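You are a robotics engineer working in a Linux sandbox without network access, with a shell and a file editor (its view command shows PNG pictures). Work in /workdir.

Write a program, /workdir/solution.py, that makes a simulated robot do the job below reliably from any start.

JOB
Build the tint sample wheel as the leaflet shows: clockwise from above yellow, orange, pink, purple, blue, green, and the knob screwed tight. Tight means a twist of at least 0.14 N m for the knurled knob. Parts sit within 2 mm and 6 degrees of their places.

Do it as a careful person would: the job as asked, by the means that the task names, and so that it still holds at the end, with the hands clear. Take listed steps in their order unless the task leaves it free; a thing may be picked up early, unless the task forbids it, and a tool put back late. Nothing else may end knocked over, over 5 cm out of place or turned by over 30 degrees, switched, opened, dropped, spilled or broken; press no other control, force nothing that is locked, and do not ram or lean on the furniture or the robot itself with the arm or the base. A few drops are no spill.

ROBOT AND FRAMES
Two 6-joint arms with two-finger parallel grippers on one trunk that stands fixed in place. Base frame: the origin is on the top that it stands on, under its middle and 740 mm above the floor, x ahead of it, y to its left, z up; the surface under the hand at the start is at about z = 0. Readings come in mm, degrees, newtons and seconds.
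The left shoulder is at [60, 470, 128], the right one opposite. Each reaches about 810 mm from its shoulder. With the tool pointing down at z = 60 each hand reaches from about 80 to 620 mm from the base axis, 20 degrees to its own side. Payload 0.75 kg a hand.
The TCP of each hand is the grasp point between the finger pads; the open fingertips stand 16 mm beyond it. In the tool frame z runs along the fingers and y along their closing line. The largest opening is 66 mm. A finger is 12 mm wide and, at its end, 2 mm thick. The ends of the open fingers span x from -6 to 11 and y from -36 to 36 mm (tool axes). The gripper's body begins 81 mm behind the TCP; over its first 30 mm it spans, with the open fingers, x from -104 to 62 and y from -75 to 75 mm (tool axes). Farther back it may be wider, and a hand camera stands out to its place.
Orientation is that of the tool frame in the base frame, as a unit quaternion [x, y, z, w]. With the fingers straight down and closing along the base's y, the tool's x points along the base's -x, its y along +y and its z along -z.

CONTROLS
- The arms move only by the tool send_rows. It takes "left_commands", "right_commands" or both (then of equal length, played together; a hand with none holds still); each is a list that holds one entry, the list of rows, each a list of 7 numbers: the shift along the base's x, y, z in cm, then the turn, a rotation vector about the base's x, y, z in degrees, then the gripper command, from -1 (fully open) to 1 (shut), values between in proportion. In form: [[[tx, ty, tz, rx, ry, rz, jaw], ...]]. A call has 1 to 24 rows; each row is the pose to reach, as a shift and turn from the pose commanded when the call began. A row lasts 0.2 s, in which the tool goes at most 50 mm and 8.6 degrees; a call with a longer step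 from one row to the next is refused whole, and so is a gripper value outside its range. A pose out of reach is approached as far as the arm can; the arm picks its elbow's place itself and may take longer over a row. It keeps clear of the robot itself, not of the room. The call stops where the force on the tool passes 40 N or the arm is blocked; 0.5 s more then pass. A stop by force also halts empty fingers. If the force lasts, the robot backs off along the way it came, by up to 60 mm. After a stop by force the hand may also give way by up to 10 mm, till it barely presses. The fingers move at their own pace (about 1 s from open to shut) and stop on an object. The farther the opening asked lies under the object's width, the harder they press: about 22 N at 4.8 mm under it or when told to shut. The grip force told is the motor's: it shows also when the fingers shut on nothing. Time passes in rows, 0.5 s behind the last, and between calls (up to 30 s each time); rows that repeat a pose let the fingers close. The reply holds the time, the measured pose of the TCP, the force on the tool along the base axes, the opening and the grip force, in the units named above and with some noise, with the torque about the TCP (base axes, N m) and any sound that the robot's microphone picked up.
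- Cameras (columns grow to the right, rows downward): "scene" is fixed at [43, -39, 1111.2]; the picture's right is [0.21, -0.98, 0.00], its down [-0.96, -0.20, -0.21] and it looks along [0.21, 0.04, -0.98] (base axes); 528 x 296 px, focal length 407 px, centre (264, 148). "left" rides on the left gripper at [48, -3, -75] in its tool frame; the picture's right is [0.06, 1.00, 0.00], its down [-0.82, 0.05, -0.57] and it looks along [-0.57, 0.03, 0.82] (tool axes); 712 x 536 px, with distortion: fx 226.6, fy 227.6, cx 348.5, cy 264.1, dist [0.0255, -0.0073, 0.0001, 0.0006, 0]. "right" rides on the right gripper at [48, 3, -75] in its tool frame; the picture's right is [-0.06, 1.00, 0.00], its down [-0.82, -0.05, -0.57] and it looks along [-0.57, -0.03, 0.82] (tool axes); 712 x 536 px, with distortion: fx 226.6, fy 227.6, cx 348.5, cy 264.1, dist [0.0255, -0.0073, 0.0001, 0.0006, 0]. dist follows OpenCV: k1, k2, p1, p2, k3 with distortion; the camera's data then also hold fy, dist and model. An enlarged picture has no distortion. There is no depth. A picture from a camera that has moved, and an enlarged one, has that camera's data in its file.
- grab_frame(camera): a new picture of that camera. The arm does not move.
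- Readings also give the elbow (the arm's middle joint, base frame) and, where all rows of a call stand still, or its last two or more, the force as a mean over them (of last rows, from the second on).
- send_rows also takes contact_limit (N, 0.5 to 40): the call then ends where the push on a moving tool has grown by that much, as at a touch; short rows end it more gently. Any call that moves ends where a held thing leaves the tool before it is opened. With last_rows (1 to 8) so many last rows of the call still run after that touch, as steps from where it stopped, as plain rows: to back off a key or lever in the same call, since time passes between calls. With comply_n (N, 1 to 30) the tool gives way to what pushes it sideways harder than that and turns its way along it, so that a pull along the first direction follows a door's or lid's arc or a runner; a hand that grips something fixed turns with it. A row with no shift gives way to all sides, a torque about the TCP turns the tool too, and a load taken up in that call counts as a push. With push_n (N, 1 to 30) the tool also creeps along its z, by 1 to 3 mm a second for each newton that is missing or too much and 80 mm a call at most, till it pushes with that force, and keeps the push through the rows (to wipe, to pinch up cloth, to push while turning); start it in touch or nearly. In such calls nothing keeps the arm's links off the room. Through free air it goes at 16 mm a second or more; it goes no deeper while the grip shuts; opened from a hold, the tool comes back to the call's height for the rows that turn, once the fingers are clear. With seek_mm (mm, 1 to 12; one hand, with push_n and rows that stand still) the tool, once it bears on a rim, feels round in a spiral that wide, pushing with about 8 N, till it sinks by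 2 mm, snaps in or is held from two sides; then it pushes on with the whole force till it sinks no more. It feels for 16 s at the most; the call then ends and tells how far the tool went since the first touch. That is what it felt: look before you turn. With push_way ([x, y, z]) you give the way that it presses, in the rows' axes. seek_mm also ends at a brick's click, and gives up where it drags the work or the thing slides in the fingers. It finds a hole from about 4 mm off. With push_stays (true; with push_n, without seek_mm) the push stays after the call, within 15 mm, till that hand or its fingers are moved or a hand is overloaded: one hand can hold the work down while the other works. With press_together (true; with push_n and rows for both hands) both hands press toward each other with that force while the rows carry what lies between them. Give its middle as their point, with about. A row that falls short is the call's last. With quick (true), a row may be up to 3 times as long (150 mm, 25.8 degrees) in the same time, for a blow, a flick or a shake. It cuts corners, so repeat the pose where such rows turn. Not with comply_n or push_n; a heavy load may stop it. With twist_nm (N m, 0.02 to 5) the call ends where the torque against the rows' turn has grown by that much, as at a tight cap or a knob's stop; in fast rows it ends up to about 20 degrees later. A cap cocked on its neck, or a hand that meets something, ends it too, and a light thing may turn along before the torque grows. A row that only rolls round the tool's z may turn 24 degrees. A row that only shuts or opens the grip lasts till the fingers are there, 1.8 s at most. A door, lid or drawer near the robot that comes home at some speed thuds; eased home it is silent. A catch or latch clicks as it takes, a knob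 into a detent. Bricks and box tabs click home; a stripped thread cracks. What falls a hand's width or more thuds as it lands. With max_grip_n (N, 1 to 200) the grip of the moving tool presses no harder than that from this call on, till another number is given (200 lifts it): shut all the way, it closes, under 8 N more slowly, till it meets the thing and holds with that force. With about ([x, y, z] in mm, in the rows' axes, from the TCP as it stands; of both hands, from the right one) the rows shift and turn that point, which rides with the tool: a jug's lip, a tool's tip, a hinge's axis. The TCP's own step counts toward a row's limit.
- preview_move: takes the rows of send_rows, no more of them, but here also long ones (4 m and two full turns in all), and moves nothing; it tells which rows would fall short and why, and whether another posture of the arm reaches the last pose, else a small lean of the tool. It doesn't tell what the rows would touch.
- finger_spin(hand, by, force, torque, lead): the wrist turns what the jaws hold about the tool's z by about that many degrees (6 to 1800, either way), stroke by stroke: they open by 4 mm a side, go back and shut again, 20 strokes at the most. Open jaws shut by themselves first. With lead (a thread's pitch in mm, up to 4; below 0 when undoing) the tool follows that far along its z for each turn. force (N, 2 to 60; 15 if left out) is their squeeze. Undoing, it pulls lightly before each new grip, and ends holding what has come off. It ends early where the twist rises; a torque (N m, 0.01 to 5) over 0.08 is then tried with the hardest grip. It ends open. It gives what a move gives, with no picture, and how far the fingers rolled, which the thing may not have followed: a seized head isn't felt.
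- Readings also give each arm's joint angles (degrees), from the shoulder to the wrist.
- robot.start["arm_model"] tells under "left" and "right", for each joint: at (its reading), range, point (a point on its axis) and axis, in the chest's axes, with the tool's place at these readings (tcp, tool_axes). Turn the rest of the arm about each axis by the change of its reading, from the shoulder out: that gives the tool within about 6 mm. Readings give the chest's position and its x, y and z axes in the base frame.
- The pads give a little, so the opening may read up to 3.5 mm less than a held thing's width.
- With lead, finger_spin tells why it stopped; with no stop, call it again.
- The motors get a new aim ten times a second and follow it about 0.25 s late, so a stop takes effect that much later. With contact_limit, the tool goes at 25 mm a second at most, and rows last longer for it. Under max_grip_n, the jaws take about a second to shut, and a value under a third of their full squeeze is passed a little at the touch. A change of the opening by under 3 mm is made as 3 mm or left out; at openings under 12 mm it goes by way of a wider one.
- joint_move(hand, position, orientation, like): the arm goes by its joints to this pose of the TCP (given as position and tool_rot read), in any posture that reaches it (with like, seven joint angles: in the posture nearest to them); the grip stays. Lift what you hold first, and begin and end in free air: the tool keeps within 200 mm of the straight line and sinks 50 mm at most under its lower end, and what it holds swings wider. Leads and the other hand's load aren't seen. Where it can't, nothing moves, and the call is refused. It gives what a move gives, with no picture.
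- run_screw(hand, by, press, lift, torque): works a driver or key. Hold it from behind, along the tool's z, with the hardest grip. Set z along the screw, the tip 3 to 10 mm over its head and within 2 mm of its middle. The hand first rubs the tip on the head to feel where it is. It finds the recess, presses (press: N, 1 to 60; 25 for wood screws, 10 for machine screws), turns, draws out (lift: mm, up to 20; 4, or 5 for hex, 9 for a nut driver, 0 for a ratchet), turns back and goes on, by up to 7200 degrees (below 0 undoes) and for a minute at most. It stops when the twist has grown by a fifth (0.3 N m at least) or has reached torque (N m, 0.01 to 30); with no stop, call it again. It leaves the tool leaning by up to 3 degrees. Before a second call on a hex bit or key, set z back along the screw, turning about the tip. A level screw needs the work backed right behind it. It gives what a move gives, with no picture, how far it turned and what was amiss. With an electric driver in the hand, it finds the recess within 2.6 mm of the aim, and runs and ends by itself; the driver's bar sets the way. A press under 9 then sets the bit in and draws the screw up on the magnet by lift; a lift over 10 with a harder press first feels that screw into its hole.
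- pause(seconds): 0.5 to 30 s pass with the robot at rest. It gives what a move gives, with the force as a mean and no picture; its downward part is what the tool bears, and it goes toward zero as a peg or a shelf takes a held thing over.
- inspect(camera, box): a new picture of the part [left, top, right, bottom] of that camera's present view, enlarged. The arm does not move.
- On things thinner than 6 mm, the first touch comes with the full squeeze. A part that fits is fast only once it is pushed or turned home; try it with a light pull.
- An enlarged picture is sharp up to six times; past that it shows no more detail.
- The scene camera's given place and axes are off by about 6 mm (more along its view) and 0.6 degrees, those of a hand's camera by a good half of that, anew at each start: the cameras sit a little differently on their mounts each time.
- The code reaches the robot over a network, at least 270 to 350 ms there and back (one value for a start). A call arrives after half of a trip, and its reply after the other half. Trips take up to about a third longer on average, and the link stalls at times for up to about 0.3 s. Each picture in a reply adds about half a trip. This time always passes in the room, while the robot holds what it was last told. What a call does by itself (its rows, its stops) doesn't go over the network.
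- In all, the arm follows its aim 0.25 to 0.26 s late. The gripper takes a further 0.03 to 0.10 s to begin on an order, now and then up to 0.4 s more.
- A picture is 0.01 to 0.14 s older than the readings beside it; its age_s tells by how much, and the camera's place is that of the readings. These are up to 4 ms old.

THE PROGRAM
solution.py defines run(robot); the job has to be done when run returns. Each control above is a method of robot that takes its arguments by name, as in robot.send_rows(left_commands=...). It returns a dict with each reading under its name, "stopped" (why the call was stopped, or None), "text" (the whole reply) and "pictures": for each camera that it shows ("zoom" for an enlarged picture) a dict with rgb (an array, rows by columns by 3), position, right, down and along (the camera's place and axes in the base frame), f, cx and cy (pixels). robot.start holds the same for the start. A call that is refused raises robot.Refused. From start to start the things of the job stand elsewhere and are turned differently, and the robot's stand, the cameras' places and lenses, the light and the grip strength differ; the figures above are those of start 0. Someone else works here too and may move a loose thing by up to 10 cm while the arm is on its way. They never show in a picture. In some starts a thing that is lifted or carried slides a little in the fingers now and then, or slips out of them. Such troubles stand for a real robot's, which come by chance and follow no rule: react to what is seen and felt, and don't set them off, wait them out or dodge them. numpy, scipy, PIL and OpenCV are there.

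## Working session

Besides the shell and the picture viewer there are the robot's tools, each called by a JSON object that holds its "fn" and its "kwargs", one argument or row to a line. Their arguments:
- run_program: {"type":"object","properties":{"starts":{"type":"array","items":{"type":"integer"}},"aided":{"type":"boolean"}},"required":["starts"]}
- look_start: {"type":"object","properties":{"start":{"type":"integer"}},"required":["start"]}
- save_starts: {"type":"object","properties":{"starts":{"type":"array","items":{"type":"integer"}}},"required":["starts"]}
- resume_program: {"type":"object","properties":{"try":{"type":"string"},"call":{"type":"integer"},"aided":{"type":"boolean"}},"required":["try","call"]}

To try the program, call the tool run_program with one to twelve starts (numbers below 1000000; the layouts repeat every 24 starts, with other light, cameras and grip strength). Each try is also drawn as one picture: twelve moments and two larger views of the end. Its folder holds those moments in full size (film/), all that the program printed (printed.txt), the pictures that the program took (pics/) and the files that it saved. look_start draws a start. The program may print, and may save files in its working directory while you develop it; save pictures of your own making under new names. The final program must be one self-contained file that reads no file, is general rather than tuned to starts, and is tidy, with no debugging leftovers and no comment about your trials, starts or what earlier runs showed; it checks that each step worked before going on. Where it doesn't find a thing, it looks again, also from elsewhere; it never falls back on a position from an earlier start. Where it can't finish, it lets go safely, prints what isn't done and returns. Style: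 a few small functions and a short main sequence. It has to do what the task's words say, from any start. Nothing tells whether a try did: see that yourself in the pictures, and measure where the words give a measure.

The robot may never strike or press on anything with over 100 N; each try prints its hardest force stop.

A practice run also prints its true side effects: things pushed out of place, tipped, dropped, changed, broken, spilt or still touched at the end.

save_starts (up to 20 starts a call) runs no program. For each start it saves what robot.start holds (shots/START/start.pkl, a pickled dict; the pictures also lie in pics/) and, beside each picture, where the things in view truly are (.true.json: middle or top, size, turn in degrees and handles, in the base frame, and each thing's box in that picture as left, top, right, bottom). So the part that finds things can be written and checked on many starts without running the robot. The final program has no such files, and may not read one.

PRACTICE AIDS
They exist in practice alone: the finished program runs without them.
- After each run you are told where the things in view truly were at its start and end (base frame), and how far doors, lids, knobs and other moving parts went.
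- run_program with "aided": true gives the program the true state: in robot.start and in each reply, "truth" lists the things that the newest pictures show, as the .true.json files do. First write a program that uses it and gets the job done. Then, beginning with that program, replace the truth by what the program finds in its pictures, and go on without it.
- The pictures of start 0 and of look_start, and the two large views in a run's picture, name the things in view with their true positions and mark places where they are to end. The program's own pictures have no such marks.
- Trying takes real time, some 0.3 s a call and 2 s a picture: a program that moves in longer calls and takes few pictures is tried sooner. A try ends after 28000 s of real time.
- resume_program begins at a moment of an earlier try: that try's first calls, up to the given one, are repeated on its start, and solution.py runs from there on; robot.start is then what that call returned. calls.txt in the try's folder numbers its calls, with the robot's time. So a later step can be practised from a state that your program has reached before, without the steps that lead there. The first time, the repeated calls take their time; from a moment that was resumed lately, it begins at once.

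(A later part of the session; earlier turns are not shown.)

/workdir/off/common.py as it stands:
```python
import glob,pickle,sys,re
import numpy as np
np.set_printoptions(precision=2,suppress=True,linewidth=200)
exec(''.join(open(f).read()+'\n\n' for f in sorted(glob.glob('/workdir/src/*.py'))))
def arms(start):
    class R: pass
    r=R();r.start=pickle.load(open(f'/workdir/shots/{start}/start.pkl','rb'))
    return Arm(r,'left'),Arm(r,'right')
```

```bash
cd /workdir && ls && wc -l src/*.py && cat build.py && cat src/d_arm.py src/e_calibrate.py
```

```text
build.py
dev
mont.py
off
pics
runs
shots
solution.py
src
start0
   87 src/a_geometry.py
  109 src/b_parts.py
  138 src/c_view.py
  236 src/d_arm.py
   63 src/e_calibrate.py
   77 src/f_plan.py
  150 src/g_search.py
  207 src/h_handle.py
   90 src/h_knob.py
   81 src/i_main.py
 1238 total
import sys,glob
src=''.join(open(f).read().rstrip('\n')+'\n\n\n' for f in sorted(glob.glob('/workdir/src/*.py'))).rstrip('\n')+'\n'
for f in sys.argv[1:]: src+='\n\n'+open(f).read()
open('/workdir/solution.py','w').write(src)
compile(src,'solution.py','exec')
print(len(src.splitlines()),'lines')
# ---------------------------------------------------------------- the arms

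JOINTS = [0, 1, 3, 4, 5, 6]  # of the seven angles read, those that move
SLACK = np.array([0.3, 0.6, 0.3, 0.2, 0.15, 0.3])  # how far friction keeps each joint behind its aim


class Arm:
    """An arm with its hand and camera. Its poses are the readings put right by self.errors."""

    def __init__(self, robot, hand):
        self.robot, self.hand, self.side = robot, hand, 1 if hand == "left" else -1
        model, chest = robot.start["arm_model"][hand], np.array(robot.start["chest position"])
        self.zero, self.limits, self.axes, self.pivots = (
            np.array(model[key], float)[JOINTS] for key in ("at", "range", "axis", "point"))
        self.axes /= norm(self.axes)[:, None]
        self.pivots += chest
        self.shoulder = self.pivots[1]
        self.home = from_axes(model["tcp"] + chest, model["tool_axes"])
        self.errors = np.zeros(15)  # of the six joints, the camera's mount (6) and the base (height, two tilts)
        self.shift = np.zeros(3)  # makes both arms agree on where the foot is
        self.lag, self.jaw, self.overviews = np.zeros(6), -1.0, []
        self.held, self.load = None, None  # the part in the fingers, and its pose in the tool's frame
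        self.lean = 20 if hand == "left" else 0  # of the hand while it calibrates
        self.read(robot.start)
        self.aim = self.chain(self.joints)[0]  # the commanded pose
        self.lens = robot.start["pictures"][hand]
        self.mount = inv(self.chain(self.joints)[0]) @ camera_pose(self.lens)

    def read(self, reply):
        """Take over a reply's readings; the tool's position sharpens the rounded joint angles."""
        joints = np.array(reply[self.hand + "_joint angles"])[JOINTS]
        pose, slope = self.chain(joints)
        self.joints = joints + np.linalg.pinv(slope[:3]) @ (reply[self.hand + "_position"] - pose[:3, 3])
        self.width = reply[self.hand + "_width"]
        return reply

    def chain(self, joints):
        """The pose that the motors would report at these joint angles, and its Jacobian."""
        pose, axes, pivots = np.eye(4), [], []
        for axis, pivot, turn in zip(self.axes, self.pivots, joints - self.zero):
            axes.append(pose[:3, :3] @ axis)
            pivots.append(apply(pose, pivot))
            link = frame(turn=axis * turn)
            pose = pose @ at(link, pivot - apply(link, pivot))
        pose = pose @ self.home
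        return pose, np.hstack([np.radians(np.cross(axes, pose[:3, 3] - pivots)), axes]).T

    def elbow_room(self, joints):
        """How much farther the elbow may swing outwards, where a wall may stand."""
        first, second = (frame(turn=turn) for turn in self.axes[:2] * (joints - self.zero)[:2, None])
        return 75 - self.side * apply(first @ second, self.pivots[2] - self.shoulder)[1]

    def solve(self, goal, joints):
        """The joint angles, near the given ones, at which the motors would report a pose."""
        for _ in range(25):
            pose, slope = self.chain(joints)
            miss = gap(pose, goal)
            if abs(miss).max() < 0.005:
                break
            change = np.linalg.solve(slope.T @ slope + 0.002 * np.eye(6), slope.T @ miss)
            joints = joints + change / max(1, abs(change).max() / 25)
        return joints

    @property
    def base(self):
        place = self.shoulder + self.shift + self.errors[12] * UP
        return frame(place, [*self.errors[13:15], 0]) @ frame(-self.shoulder)

    @property
    def eye(self):
        """The camera's pose in the tool's frame."""
        return moved(self.mount, self.errors[6:9], self.errors[9:12])

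    @property
    def tool(self):
        return self.tool_at(self.joints)

    def tool_at(self, joints):
        return self.base @ self.chain(joints + self.errors[:6])[0]

    def joints_for(self, pose, near=None):
        """Joint angles for a pose, elbow up and wrist bent down unless others are near; None if out of reach."""
        goal = inv(self.base) @ pose
        if near is None:
            way = bearing(apply(pose, [0, 0, -200]) - self.shoulder)
            roll = (bearing(pose[:3, 1]) - 90 - way + 180) % 360 - 180
            near = np.array([-self.side * way, 0, 95, 0, 80, self.side * roll])
        joints = self.solve(goal, near + self.errors[:6])
        if abs(gap(self.chain(joints)[0], goal)).max() < 0.05:
            return joints - self.errors[:6]

    def joints_needed(self, pose):
        joints = self.joints_for(pose)
        if joints is None:
            raise Trouble("a pose is out of reach")
        return joints

    def reaches(self, pose):
        joints = self.joints_for(pose)
        return joints is not None and joints[2] > 25

    def commands(self, steps):
        rows = [[*(step[:3] / 10).tolist(), *step[3:].tolist(), self.jaw] for step in steps]
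        return {self.hand + "_commands": [rows]}

    def allows(self, first, second):
        """Ask the robot whether the arm can go from one pose to another without meeting its own body."""
        path = [*np.linspace(self.joints, self.joints_for(first), 6)[1:], self.joints_for(second)]
        steps = [gap(self.chain(self.joints)[0], self.chain(joints)[0]) for joints in path]
        verdict = self.robot.preview_move(**self.commands(steps))["text"]
        return not re.search(r"short: row [\d, ]*[56]", verdict)  # rows 5 and 6 are the two poses

    def send(self, steps):
        """Send shifts and turns from the commanded pose, and keep track of that pose."""
        reply = self.read(self.robot.send_rows(**self.commands(steps)))
        if reply["stopped"]:
            self.aim, self.lag = self.chain(self.joints)[0], np.zeros(6)
            raise Trouble(reply["stopped"])
        self.aim = moved(self.aim, steps[-1][:3], steps[-1][3:])
        return reply

    def take_aim(self):
        """Command the present pose outright, so that the commanded pose is known exactly."""
        self.aim = self.chain(self.joints)[0]
        self.read(self.robot.joint_move(
            hand=self.hand, position=self.aim[:3, 3].tolist(), like=np.insert(self.joints, 2, 0).tolist(),
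            orientation=Rotation.from_matrix(self.aim[:3, :3]).as_quat().tolist()))

    def roll(self, to, sink=0):
        """Turn the last joint to a clockwise angle, sinking meanwhile; give the torque with which it ends."""
        turn = to + self.side * self.joints[5]
        legs = int(abs(turn) / 170) + 1
        shares = np.linspace(0, 1 / legs, int(abs(turn) / legs / 18) + 2)[1:]
        for _ in range(legs):
            reply = self.send(np.outer(shares, np.r_[-sink * UP, turn * self.aim[:3, 2]]))
        return -self.aim[:3, 2] @ reply[self.hand + "_moment"]

    def follow(self, path):
        """Move through a list of joint angles, making up for the friction where a joint turns back."""
        start, first, lag = self.chain(self.joints + self.lag)[0], self.joints, self.lag
        rows = []
        for before, joints in zip([first, *path], path):
            way = np.sign(joints - before) * (abs(joints - before) > 0.004)
            lag = np.where(way != 0, way * np.maximum(way * lag, 0.5 * SLACK), lag)
            rows.append(gap(start, self.chain(joints + lag)[0]))
        self.send(rows)
        slid = (abs(self.joints - first) > 0.15) & (np.sign(self.joints - first) == np.sign(lag))
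        self.lag = np.where(slid, np.sign(lag) * SLACK, np.clip(lag + path[-1] - self.joints, -SLACK, SLACK))

    def route(self, pose, pace):
        """Joint angles along a straight line to the pose, easing in and out."""
        start, first, last = self.tool, self.joints, self.joints_needed(pose)
        length = max(norm(gap(start, pose)[:3]) / pace, abs(last - first).max() / 6, norm(gap(start, pose)[3:]) / 6)
        for count in range(int(1.4 * length) + 1, 200, 3):
            path = []
            for share in 0.5 - 0.5 * np.cos(np.linspace(0, np.pi, count + 1)[1:]):
                blend = first + share * (last - first)
                joints = self.joints_for(at(self.tool_at(blend), start[:3, 3] + share * gap(start, pose)[:3]), blend)
                path.append(blend if joints is None else joints)
            poses = [start] + [self.tool_at(joints) for joints in path]
            if all(norm(step[:3]) < 38 and norm(step[3:]) < 6.5 for step in map(gap, poses, poses[1:])):
                return path
        raise Trouble("there is no smooth way to a pose")

    def go(self, pose, pace=35):
        path = self.route(pose, pace)
        if min(map(self.elbow_room, path)) < min(0, self.elbow_room(self.joints) - 2):
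            raise Trouble("there is no room for the elbow")
        for leg in np.array_split(path + path[-1:], len(path) // 22 + 1):
            self.follow(leg)

    def bend(self, joints, tip, point):
        """Joint angles that bring a tip of the tool to a point without the two stickiest joints."""
        slope = np.linalg.pinv(self.chain(joints)[1][:3, 2:5], 0.03)
        for _ in range(4):
            joints = joints + np.r_[0, 0, slope @ (point - apply(self.tool_at(joints), tip)), 0]
        return joints

    def nudge(self, tip, point):
        change = self.bend(self.joints, tip, point) - self.joints
        self.follow(self.joints + np.outer([0.5, 1, 1], change / max(1, norm(change) / 8)))

    def centre(self, tip, point):
        """Bring a tip of the tool to a point close by."""
        for tried in range(14):
            miss = apply(self.tool, tip) - point
            if norm(miss * [1, 1, 0.3]) < 0.5 + 0.04 * tried:
                break
            self.nudge(tip, point)

    def lower(self, goal, tip, height):
        """Come down the last bit of height in steps that keep a tip in line; give the height left over."""
        point, pressed = apply(goal, tip), []
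        self.go(self.tool_at(self.bend(self.joints_needed(goal), tip, point + height * UP)))
        for _ in range(14):
            *aside, left = apply(self.tool, tip) - point
            if left < 0.7 or len(pressed) == 4:
                break
            step = min(left, 1.5 if pressed or norm(aside) > 0.9 else 3)
            self.nudge(tip, point + (left - step) * UP)
            sunk = left - (apply(self.tool, tip) - point)[2]
            pressed = pressed + [step] if sunk < 0.4 else []
        return (apply(self.tool, tip) - point)[2]

    def open_to(self, width):
        self.jaw = float(np.clip(1 - width / 33, -1, 1))
        self.follow([self.joints] * 2)

    def look(self, point, radius, *hiding):
        """An enlarged picture of what lies within a radius of a point, behind the things that hide some of it."""
        local = apply(inv(self.tool @ self.eye), point + radius * np.vstack([np.eye(3), -np.eye(3)]) * [1, 1, 0.5])
        size = np.array(self.lens["rgb"].shape[1::-1])
        pixels = self.lens["f"] * local[:, :2] / np.maximum(local[:, 2:], 20) + [self.lens["cx"], self.lens["cy"]]
        half = np.minimum(max((np.ptp(pixels, axis=0) / size).max() * 1.1, 1 / 6), 1) * size / 2
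        middle = np.clip((pixels.min(0) + pixels.max(0)) / 2, half, size - half)
        box = [int(value) for value in (*(middle - half), *(middle + half))]
        picture = self.robot.inspect(camera=self.hand, box=box)["pictures"]["zoom"]
        joints = self.solve(camera_pose(picture) @ inv(self.mount), self.joints)
        return View(picture, self.tool_at(joints) @ self.eye, self.screen(), hiding, joints)

    def screen(self):
        """A test for points that the fingers hide from the camera as the hand stands now."""
        into_tool, eye, half = inv(self.tool), self.eye[:3, 3], self.width / 2

        def hidden(points):
            ray = apply(into_tool, points) - eye
            share = (np.sign(ray[..., 1]) * half - eye[1]) / (ray[..., 1] + 1e-9)
            x, back = eye[0] + share * ray[..., 0], 17 - eye[2] - share * ray[..., 2]
            return (share < 1) & (back > 0) & (x < 10 + 0.42 * back) & (x > -4 - 0.3 * back)
        return hidden


def camera_pose(picture):
    return from_axes(picture["position"], [picture["right"], picture["down"], picture["along"]])


# ---------------------------------------------------------------- calibration

# The views of the foot: distance, shift to the side, and the hand's lean, roll and spin.
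SURVEY = [(250, 0, 0, 0, 0), (210, 45, 0, 0, 0), (210, 0, 0, 0, 60), (210, 0, 0, 15, 0), (210, 0, 20, 0, 0),
          (210, -45, 0, 0, 0), (210, 0, 0, -15, 0), (210, 0, 0, 0, -60), (210, 0, 0, 0, 0)]
USUAL_ERRORS = np.r_[0.01, [2] * 5, [4] * 3, [0.5] * 3, 3, 0.6, 0.6]  # the size to expect of each of Arm.errors


def vantage(point, distance, turned):
    """The tool pose, turned like the given one, that shows a point clear of the fingers."""
    return at(turned, point - turned[:3, :3] @ [48 - 0.1 * distance, 0, distance - 75])


def adjust(arm, sightings, fingers, foot):
    """Fit the arm's errors and the foot's place to all edges seen so far; give the place and the mean miss."""
    spread = np.r_[USUAL_ERRORS, 30, 30]

    def misses(values):
        arm.errors, result = values[:15], []
        for view, (points, normals, found) in sightings + fingers:
            tool = arm.tool_at(view.joints)
            view.pose = tool @ arm.eye
            points = points + foot + [*values[15:], 0] if len(result) < len(sightings) else apply(tool, points)
            result.append(((view.pixels(points) - found) * normals).sum(1) / view.scale(points[0]))
        return np.concatenate(result)

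    values = least_squares(lambda values: np.r_[misses(values) / 0.3, 2 * values / spread], np.r_[arm.errors, 0, 0],
                           loss="soft_l1", x_scale=spread, ftol=1e-4).x
    return foot + [*values[15:], 0], abs(misses(values)).mean()


def survey(arm, foot, distance, aside, lean, roll, spin):
    """Go to one of the views of the foot, leaning more if it is out of reach."""
    way = bearing(foot - arm.shoulder)
    for more in range(0, 31, 5):
        turned = pointing(foot, way, arm.lean + lean + more) @ frame(turn=(roll, 0, 0)) @ frame(turn=(0, 0, spin))
        pose = vantage(foot + aside * compass(way + 90), distance, turned)
        if arm.reaches(pose):
            break
    arm.go(pose)


def calibrate(arm, foot):
    """Work out the arm's errors from pictures of the foot and of its own fingertips; give the foot's place."""
    sightings = []
    for tried, station in enumerate(SURVEY):
        survey(arm, foot, *station)
        doubt = 12 if len(sightings) > 2 else 40
        view = arm.look(foot, 55 + doubt)
        guesses = [frame(foot + height * UP) for height in np.arange(-doubt / 2, doubt / 2 + 1, 3)]
        _, support, edges = locate(view, FOOT, guesses, doubt)
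        if support > 0.6:
            sightings.append((view, edges))
            foot, _ = adjust(arm, sightings, [], foot)
        if tried - len(sightings) >= 2 or norm(arm.errors / USUAL_ERRORS) > 14:
            raise Trouble("this is not the foot")
    view = arm.look(apply(arm.tool, [0, 0, 10]), 48)
    view.screen = None
    _, support, edges = refine(view, Fingertips(), arm.tool, firm=[0.05] * 3 + [3] * 3)
    foot, miss = adjust(arm, sightings, [(view, edges)] if support > 0.5 else [], foot)
    if miss > 0.35 or norm(arm.errors / USUAL_ERRORS) > 9:
        raise Trouble("the pictures of the foot disagree")
    return foot
```

```bash
cd /workdir && cat src/i_main.py && cat off/agree.py && grep -n "shift" src/*.py
```

```text
# ---------------------------------------------------------------- the job

def back_off(arm):
    """Put down whatever the hand holds, and raise it."""
    if arm.held and arm.width > 8:
        set_down(arm, arm.held)
    elif arm.held:
        arm.held.pose = frame(resting(arm.tool[:3, 3]) - arm.held.middle(np.eye(4)))
        arm.held, arm.overviews = None, []
    if arm.jaw > 0.9:
        arm.open_to(arm.width + 16)
    travel(arm, above(arm, arm.tool))


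def carry_out(step, part, arm, other):
    """Do a step, starting afresh after each mishap; the other arm gets a turn, too."""
    for attempt, (worker, idler) in enumerate([(arm, other)] * 4 + [(other, arm), (arm, other)] * 2):
        try:
            if attempt:
                back_off(idler)
                back_off(worker)
            park(idler)
            if attempt:
                find_stand(worker)
            return step(worker, part) or attempt > 0
        except (Trouble, arm.robot.Refused) as trouble:
            print(f"{part.name}: {trouble}")
    raise Trouble(f"the {part.name} could not be fitted")


def fit_lenses(arm, other):
    """Go round the wheel until a whole round finds every lens in its hole."""
    for _ in range(4):
        if not any([carry_out(fit, lens, arm, other) for lens in LENSES]):
            return
    raise Trouble("the lenses do not stay in their holes")


def close_up(arm, other):
    """Put the keeper, washer and knob on and tighten; tell whether all is still in place beneath the knob."""
    for part in (KEEPER, WASHER, KNOB):
        carry_out(fit, part, arm, other)
    carry_out(screw_down, KNOB, arm, other)
    return KNOB.pose[2, 3] > SCREWED_DOWN - WASHER.height / 2 and all(is_seated(arm, lens) for lens in LENSES)


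def open_up(arm, other):
    """Undo the knob and put it aside with the washer and the keeper."""
    carry_out(unscrew, KNOB, arm, other)
    for part in (KNOB, WASHER, KEEPER):
        carry_out(take_off, part, arm, other)


def build(left, right):
    for arm, other in ((right, left), (left, right)):
        park(other)
        prepare(arm)
    for part in (SLEEVE, WHEEL):
        carry_out(fit, part, left, right)
    for attempt in range(3):
        if attempt:
            open_up(right, left)
        fit_lenses(right, left)
        if close_up(right, left):
            return park(right)
        print("A part has left its place under the knob.")
    raise Trouble("the parts do not stay in their places")


def run(robot):
    left, right = Arm(robot, "left"), Arm(robot, "right")
    try:
        build(left, right)
    except (Trouble, robot.Refused) as trouble:
        missing = [part.name for part in PARTS if part not in STAND.places]
        print(f"Stopped: {trouble}. Not fitted: {', '.join(missing)}.")
        for arm in (left, right):
            try:
                back_off(arm)
            except (Trouble, robot.Refused):
                arm.open_to(66)
exec(open('/workdir/off/common.py').read())
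L,R=arms(15);print(L.shoulder,R.shoulder,L.pivots[0],R.pivots[0],L.axes[0],R.axes[0])
for f in sorted(glob.glob('runs/02[78]*/log.txt')+glob.glob('runs/03[45]*/log.txt')+glob.glob('runs/04[14]*/log.txt')):
    feet=[np.array(m.split(),float) for m in re.findall(r'< calibrate \[(.*?)\]',open(f).read())]
    if len(feet)!=2: continue
    sh=[a.pivots[0] for a in(R,L)]
    pl=lambda h:[apply(frame(s,x*UP),ft-s) for s,ft,x in zip(sh,feet,h)]
    h=least_squares(lambda h:np.subtract(*pl(h))[:2],[0,0]).x
    p=pl(h)[0];t=np.array([309 if p[0]<334 else 359,-45,0])
    print(f[5:16],'right err',(feet[0]-t)[:2].round(),'left err',(feet[1]-t)[:2].round(),'headings',h.round(1),'joint err',(p-t)[:2].round())
src/a_geometry.py:28:def frame(shift=(0, 0, 0), turn=(0, 0, 0)):
src/a_geometry.py:31:    pose[:3, 3] = shift
src/a_geometry.py:45:def moved(pose, shift=(0, 0, 0), turn=(0, 0, 0)):
src/a_geometry.py:46:    """The pose shifted along the base axes and turned about its own origin."""
src/a_geometry.py:47:    return at(frame(turn=turn) @ pose, pose[:3, 3] + shift)
src/c_view.py:93:    firm tells how strongly the pose's freedoms (three shifts, three turns) keep to the first guess.
src/d_arm.py:20:        self.shift = np.zeros(3)  # makes both arms agree on where the foot is
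src/d_arm.py:66:        place = self.shoulder + self.shift + self.errors[12] * UP
src/d_arm.py:114:        """Send shifts and turns from the commanded pose, and keep track of that pose."""
src/e_calibrate.py:3:# The views of the foot: distance, shift to the side, and the hand's lean, roll and spin.
src/f_plan.py:36:    """The shift away from the shoulder that lets the hand rise without the elbow swinging back."""
src/g_search.py:145:            arm.shift = STAND.home - foot
src/g_search.py:146:        STAND.pose = frame(foot + arm.shift)
src/h_handle.py:52:    """The shift that draws a part out from under the wheel's rim, if it has fallen there."""
```

```bash
cd /workdir && cat src/a_geometry.py src/b_parts.py src/g_search.py
```

```text
"""Builds the tint sample wheel: sleeve, wheel, six lenses, keeper, washer and knob, in the leaflet's order.

Each arm first calibrates itself on the foot. Each part is then found by fitting its outline to hand-camera
pictures, picked up, measured in the fingers, lowered into its place and checked there by another look.
The knob is screwed down until the wrist feels that it is tight. If a last look finds a part out of its
place, the knob, washer and keeper come off again and the part is put back.
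"""
import itertools
import re

import cv2
import numpy as np
from numpy.linalg import inv
from scipy.optimize import least_squares
from scipy.spatial.transform import Rotation

UP = np.array([0.0, 0.0, 1.0])
CHANCE = np.random.default_rng(0)  # varies the choices, so that a second attempt differs from the first


class Trouble(Exception):
    """A step did not work out."""


# ---------------------------------------------------------------- geometry
# A pose is a 4 x 4 matrix; lengths are in mm and angles in degrees.

def frame(shift=(0, 0, 0), turn=(0, 0, 0)):
    pose = np.eye(4)
    pose[:3, :3] = cv2.Rodrigues(np.radians(np.asarray(turn, float)))[0]
    pose[:3, 3] = shift
    return pose


def from_axes(origin, axes):
    return frame(origin, Rotation.from_matrix(np.transpose(axes)).as_rotvec(degrees=True))


def gap(start, end):
    """Shift and turn from one pose to another, along the base axes."""
    turn = cv2.Rodrigues(end[:3, :3] @ start[:3, :3].T)[0].ravel()
    return np.concatenate([end[:3, 3] - start[:3, 3], np.degrees(turn)])


def moved(pose, shift=(0, 0, 0), turn=(0, 0, 0)):
    """The pose shifted along the base axes and turned about its own origin."""
    return at(frame(turn=turn) @ pose, pose[:3, 3] + shift)


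def at(pose, point):
    pose = pose.copy()
    pose[:3, 3] = point
    return pose


def apply(pose, points):
    return np.asarray(points, float) @ pose[:3, :3].T + pose[:3, 3]


def norm(vectors):
    return np.linalg.norm(vectors, axis=-1)


def angle(a, b):
    return np.degrees(np.arctan2(norm(np.cross(a, b)), np.dot(a, b)))


def swing(a, b):
    """The shortest turn that takes direction a to direction b."""
    axis = np.cross(a, b)
    return axis / max(norm(axis), 1e-9) * angle(a, b)


def compass(degrees):
    rad = np.radians(degrees)
    return np.stack([np.cos(rad), np.sin(rad), 0 * rad], -1)


def bearing(vector):
    return np.degrees(np.arctan2(vector[1], vector[0]))


def pointing(point, yaw, lean=0):
    """Fingers down at a point, the camera looking towards yaw, the fingers leaning that way."""
    return frame(point, (0, 0, yaw)) @ frame(turn=(0, 180 - lean, 0))


# ---------------------------------------------------------------- the parts

class Part:
    """A round part: a stack of cylinders (radius, from, to) along z, its underside at z = 0.

    It is gripped by its top cylinder, the fingertips reaching down to z = floor. On the stand its
    underside is at the height seat. It is either grey, of some shade, or coloured, of some hue.
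    A true fit to a picture finds at least the share sure of its edges.
    pose is where it was last seen, false_leads where it was sought in vain; grasps are those tried on it.
    """

    def __init__(self, name, tiers, bore, floor=None, seat=None, shade=None, hue=None, holes=(), sure=0.7):
        self.name, self.tiers, self.floor, self.seat = name, tiers, floor, seat
        self.shade, self.hue, self.holes, self.sure = shade, hue, holes, sure
        self.radius = max(tier[0] for tier in tiers)
        self.width, self.height = 2 * tiers[-1][0], tiers[-1][2]
        self.rims = [(0, 0, z, r) for r, *ends in tiers for z in ends] + list(holes)
        self.rims += [(0, 0, z, bore) for z in (tiers[0][1], self.height) if bore]
        self.pose, self.false_leads, self.grasps = None, [], []

    def middle(self, pose=None):
        return apply(self.pose if pose is None else pose, [0, 0, min(self.height / 2, 11)])

    def lowest(self, pose):
        """The height of its lowest point."""
        return min(apply(pose, rim[:3])[2] - rim[3] * norm(pose[:2, 2]) for rim in self.rims)

    def covers(self, eye, points):
        """Which points the part hides from the eye; all in the part's frame."""
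        ray = eye - points
        rise = np.where(abs(ray[:, 2]) < 1e-6, 1e-6, ray[:, 2])
        nearest = -(points[:, :2] * ray[:, :2]).sum(1) / ((ray[:, :2] ** 2).sum(1) + 1e-9)
        hidden = np.zeros(len(points), bool)
        for radius, low, high in self.tiers:
            ends = (np.array([[low + 0.03], [high - 0.03]]) - points[:, 2]) / rise
            enter, leave = np.maximum(ends.min(0), 0), np.minimum(ends.max(0), 1)
            closest = points + ray * np.clip(nearest, enter, leave)[:, None]
            hidden |= (enter < leave) & (norm(closest[:, :2]) < radius - 0.03)
        return hidden

    def outline(self, eye):
        """Points on the edges seen from the eye, and the edges' directions there."""
        points, ways = [], []
        for *centre, radius in self.rims:
            around = np.linspace(0, 360, int(12 + 2.5 * radius), endpoint=False)
            points.append(centre + radius * compass(around))
            ways.append(compass(around + 90))
        for radius, low, high in self.tiers:
            if norm(eye[:2]) > 2 * radius:
                spread = np.degrees(np.arccos(radius / norm(eye[:2])))
                heights = np.arange(low + 2, high - 1, 2.5 * norm(eye) / norm(eye[:2]))
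                for side in (-spread, spread):
                    points.append(radius * compass(bearing(eye) + side) + heights[:, None] * UP)
                    ways.append(np.tile(UP, (len(heights), 1)))
        points, ways = np.vstack(points), np.vstack(ways)
        seen = ~self.covers(eye, points)
        return points[seen], ways[seen]


class Stand:
    """The foot together with the parts that sit on it, turned as the wheel is. home is where it was first seen."""

    def __init__(self):
        self.places, self.pose, self.home = {FOOT: np.zeros(3)}, None, None

    @property
    def holes(self):
        return WHEEL in self.places

    def covers(self, eye, points, but=None):
        hidden = np.zeros(len(points), bool)
        for part, place in self.places.items():
            if part is not but:
                hidden |= part.covers(eye - place, points - place)
        return hidden

    def outline(self, eye):
        found = []
        for part, place in self.places.items():
            points, ways = part.outline(eye - place)
            seen = ~self.covers(eye, points + place, but=part)
            found.append((points[seen] + place, ways[seen]))
        return map(np.vstack, zip(*found))


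class Fingertips:
    """The edges at the ends of the open fingers, in the tool's frame."""
    holes = ()
    EDGES = np.array([[(-2, 33.2, 15.5), (8, 33.2, 15.5)], [(-2, 33.2, 15.5), (-4.2, 33.2, 8)],
                      [(7.9, 34.7, 15.8), (11, 38.3, 3)]])

    def outline(self, eye):
        starts, ends = np.vstack([self.EDGES, self.EDGES * [1, -1, 1]]).swapaxes(0, 1)
        return np.linspace(starts, ends, 12)[1:-1].reshape(-1, 3), np.tile(ends - starts, (10, 1))


POST_TOP = 90
HOLES = 64 * compass(np.arange(0, -360, -60))  # clockwise from above
FOOT = Part("foot", [(55, 0, 10), (4, 14, 88)], 0, seat=0, shade=0.35)
SLEEVE = Part("spacer sleeve", [(11.9, 0, 22)], 5.4, floor=7, seat=14, shade=0.3)
WHEEL = Part("lens wheel", [(91.9, 0.9, 5), (14.9, 5, 17.7)], 4.3, floor=7, seat=36, shade=1.0,
             holes=[(x, y, 5, 18.9) for x, y, _ in HOLES])
LENSES = [Part(colour + " lens", [(17.1, 0, 6), (21.25, 6, 17)], 15.3, floor=7.3, seat=36.4, hue=hue)
          for colour, hue in dict(yellow=46, orange=20, pink=349, purple=272, blue=218, green=125).items()]
KEEPER = Part("keeper disc", [(47.75, 0.2, 3.1), (13, 3.1, 15.9)], 4.4, floor=5.5, seat=54, shade=0.35, sure=0.55)
WASHER = Part("nylon washer", [(10.95, 0.2, 4.9)], 5.25, floor=0.8, seat=70, shade=1.0)
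KNOB = Part("knurled knob", [(8.5, 0, 5), (13.75, 5, 15)], 4.3, floor=5, seat=82.4, shade=0.6)  # before it is turned
PARTS = [FOOT, SLEEVE, WHEEL, *LENSES, KEEPER, WASHER, KNOB]
STAND = Stand()
# ---------------------------------------------------------------- finding the parts

STATIONS = [[(300, 420), (290, 240), (270, 70)],
            [(380, 470), (350, 310), (230, 170), (330, 120)]]  # x, and y towards the arm's own side


def likeness(part, rgb):
    """How well colours suit a part, from 0 to 1."""
    hue, saturation, value = np.moveaxis(cv2.cvtColor(np.float32(rgb) / 255, cv2.COLOR_RGB2HSV), -1, 0)
    vivid = saturation * (value + 0.25)
    if part.hue is not None:
        return np.exp(-(((hue - part.hue + 180) % 360 - 180) / 18) ** 2) * np.clip(vivid / 0.45, 0, 1) ** 2
    return np.exp(-(vivid / 0.27) ** 2 - ((value - part.shade) / 0.35) ** 2)


def resting(points):
    """The points at about the height at which a loose part would be seen there."""
    on_wheel = STAND.holes and norm((points - STAND.pose[:3, 3])[..., :2]) < WHEEL.radius
    return points * [1, 1, 0] + np.where(on_wheel, 58, 20)[..., None] * UP


def candidates(view, part):
    """Places in an overview with a closed contour of the part's size and colour, and their scores."""
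    step = max(1.0, part.radius / 25)
    grid = resting(np.moveaxis(np.mgrid[20:620:step, -600:600:step, 0:1], 0, -1)[:, :, 0])
    seen, pixels = view.shows(grid), view.pixels(grid)
    dy, dx = (cv2.Sobel(sample(view.tone, pixels), cv2.CV_32F, *way) / 8 for way in ((1, 0), (0, 1)))
    size, rims = int(1.25 * part.radius / step) + 1, []
    for x, y, _ in compass(np.arange(0, 360, 22.5)):
        across, along = norm(dx * x + dy * y), norm(dy * x - dx * y)
        edge = np.where(seen, np.maximum(across - along, 0) / (across + 6), 0.2).astype(np.float32)
        ends = np.rint(size + np.outer([0.8, 1.2], [y, x]) * part.radius / step).astype(int)
        spoke = cv2.line(np.zeros((2 * size + 1,) * 2, np.uint8), *ends.tolist(), 1)
        rims.append(cv2.dilate(edge, spoke, borderType=cv2.BORDER_REPLICATE))
    colour = cv2.blur(likeness(part, sample(view.rgb, pixels)) * seen, (int(1.3 * size),) * 2)
    score = np.sort(rims, axis=0)[1:10].mean(0) * colour * seen
    peaks = (score == cv2.dilate(score, np.ones((2 * size,) * 2))) & (score > 0.02)
    return list(zip(score[peaks], grid[peaks]))


def overview(arm, x, y):
    point = np.array([x, y * arm.side, 0.0])
    travel(arm, vantage(point, 350, pointing(point, -90 * arm.side)))
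    return arm.look(point, 180, *[STAND] * (STAND.pose is not None))


def leads(arm, part):
    """Places to look for a part: where it was last, then what old and ever newer overviews suggest."""
    if part.pose is not None:
        yield part.middle()
    for stations in [None] * bool(arm.overviews) + STATIONS:
        if stations:
            arm.overviews = [overview(arm, x, y) for x, y in stations]
        found = [(score * 0.5 ** sum(norm(spot - old) < 25 for old in part.false_leads), spot)
                 for view in arm.overviews for score, spot in candidates(view, part)]
        found.sort(key=lambda each: -each[0])
        tried = []
        for score, spot in found:
            if score > 0.4 * found[0][0] and all(norm(spot - other) > 25 for other in tried):
                tried.append(spot)
                yield spot
                part.false_leads.append(spot)
                if len(tried) == (4 if stations else 2):
                    break


def postures(part, spot):
    """The ways in which a part may be resting at a spot."""
    tilts = [(0, 0), (180, 0), *itertools.product((12, 24, 36), range(0, 360, 30))]
    if part.radius < 25:
        tilts += [*itertools.product([90], range(0, 360, 12)), *itertools.product((150, 165), range(0, 360, 30))]
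    turns = [frame(turn=tilt * compass(way)) @ frame(turn=(0, 0, yaw))
             for tilt, way in tilts for yaw in (range(0, 60, 10) if part.holes else [0])]
    on_stand = int(norm((spot - STAND.pose[:3, 3])[:2]) < 95)
    flat, tilted = [0, 9, 18] + [36, 44, 54, 70, 82] * on_stand, [0, 12] + [44] * on_stand  # the heights it may rest at
    return [at(turn, (spot - part.middle(turn)) * [1, 1, 0] + (level - part.lowest(turn)) * UP)
            for turn in turns for level in (flat if abs(turn[2, 2]) > 0.99 else tilted)]


def looks_right(view, part, pose):
    """Whether the part at this pose would have its own colour rather than that of a lens."""
    ring = np.linspace(0.45, 0.9, 6)[:, None, None] * part.width / 2 * compass(np.arange(0, 360, 15))
    colours = sample(view.rgb, view.pixels(apply(pose, ring + np.mean(part.tiers[-1][1:]) * UP)))
    rivals = [likeness(lens, colours).mean() for lens in LENSES if lens is not part]
    return likeness(part, colours).mean() > max(0.1, *rivals)


def examine(arm, part, spot):
    """Take a close look at a spot; give the picture, the part's best pose in it and the support for that."""
    highest = POST_TOP + 5 if norm((spot - STAND.pose[:3, 3])[:2]) < 110 else 26
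    try:
        view = view_from_above(arm, spot, 165 + part.radius, part.radius + 30, STAND)
    except Trouble:
        return None, None, 0
    pose, support, _ = locate(view, part, postures(part, spot), 24,
                              lambda pose: -5 < part.lowest(pose) < highest and looks_right(view, part, pose))
    if 0.3 < support < part.sure:  # a fit that began far off may settle only on a second go
        pose, support, _ = refine(view, part, pose)
    return view, pose, support


def find(arm, part):
    """Search for a part and measure its pose; give the picture that shows it."""
    for spot in leads(arm, part):
        for _ in range(3):
            view, pose, support = examine(arm, part, spot)
            if support > part.sure:
                part.pose = pose
                return view
            if support < 0.45:
                break
            spot = part.middle(pose)
    raise Trouble("it was not found")


def sight_stand(view, reach):
    """Measure the stand anew, if the picture shows it."""
    yaws = range(-24, 25, 6) if STAND.holes else [0]
    pose, support, edges = locate(view, STAND, [STAND.pose @ frame(turn=(0, 0, yaw)) for yaw in yaws], reach,
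                                  lambda pose: abs(pose[2, 3]) < 3.5 and pose[2, 2] > 0.998, [0.05] * 3 + [1, 1, 0.05])
    if support < 0.4 or len(edges[0]) < 60:
        return False
    STAND.pose = pose
    return True


def find_stand(arm):
    """Look for the stand ever farther from where it was; a fallen part may hide it."""
    for reach in (20, 60, 110):
        if sight_stand(view_from_above(arm, apply(STAND.pose, 30 * UP), 240 + reach, 95 + reach), reach):
            break


def prepare(arm):
    """Find the foot and calibrate the arm on it."""
    for spot in leads(arm, FOOT):
        try:
            foot = calibrate(arm, spot * [1, 1, 0])
        except Trouble:
            arm.errors = np.zeros(15)
            continue
        if STAND.pose is None:
            FOOT.pose, STAND.home = frame(foot), foot
        if norm(STAND.home - foot) < 25:
            arm.shift = STAND.home - foot
        STAND.pose = frame(foot + arm.shift)
        for view in arm.overviews:
            view.pose = arm.tool_at(view.joints) @ arm.eye
        return
    raise Trouble("the foot was not found")
```

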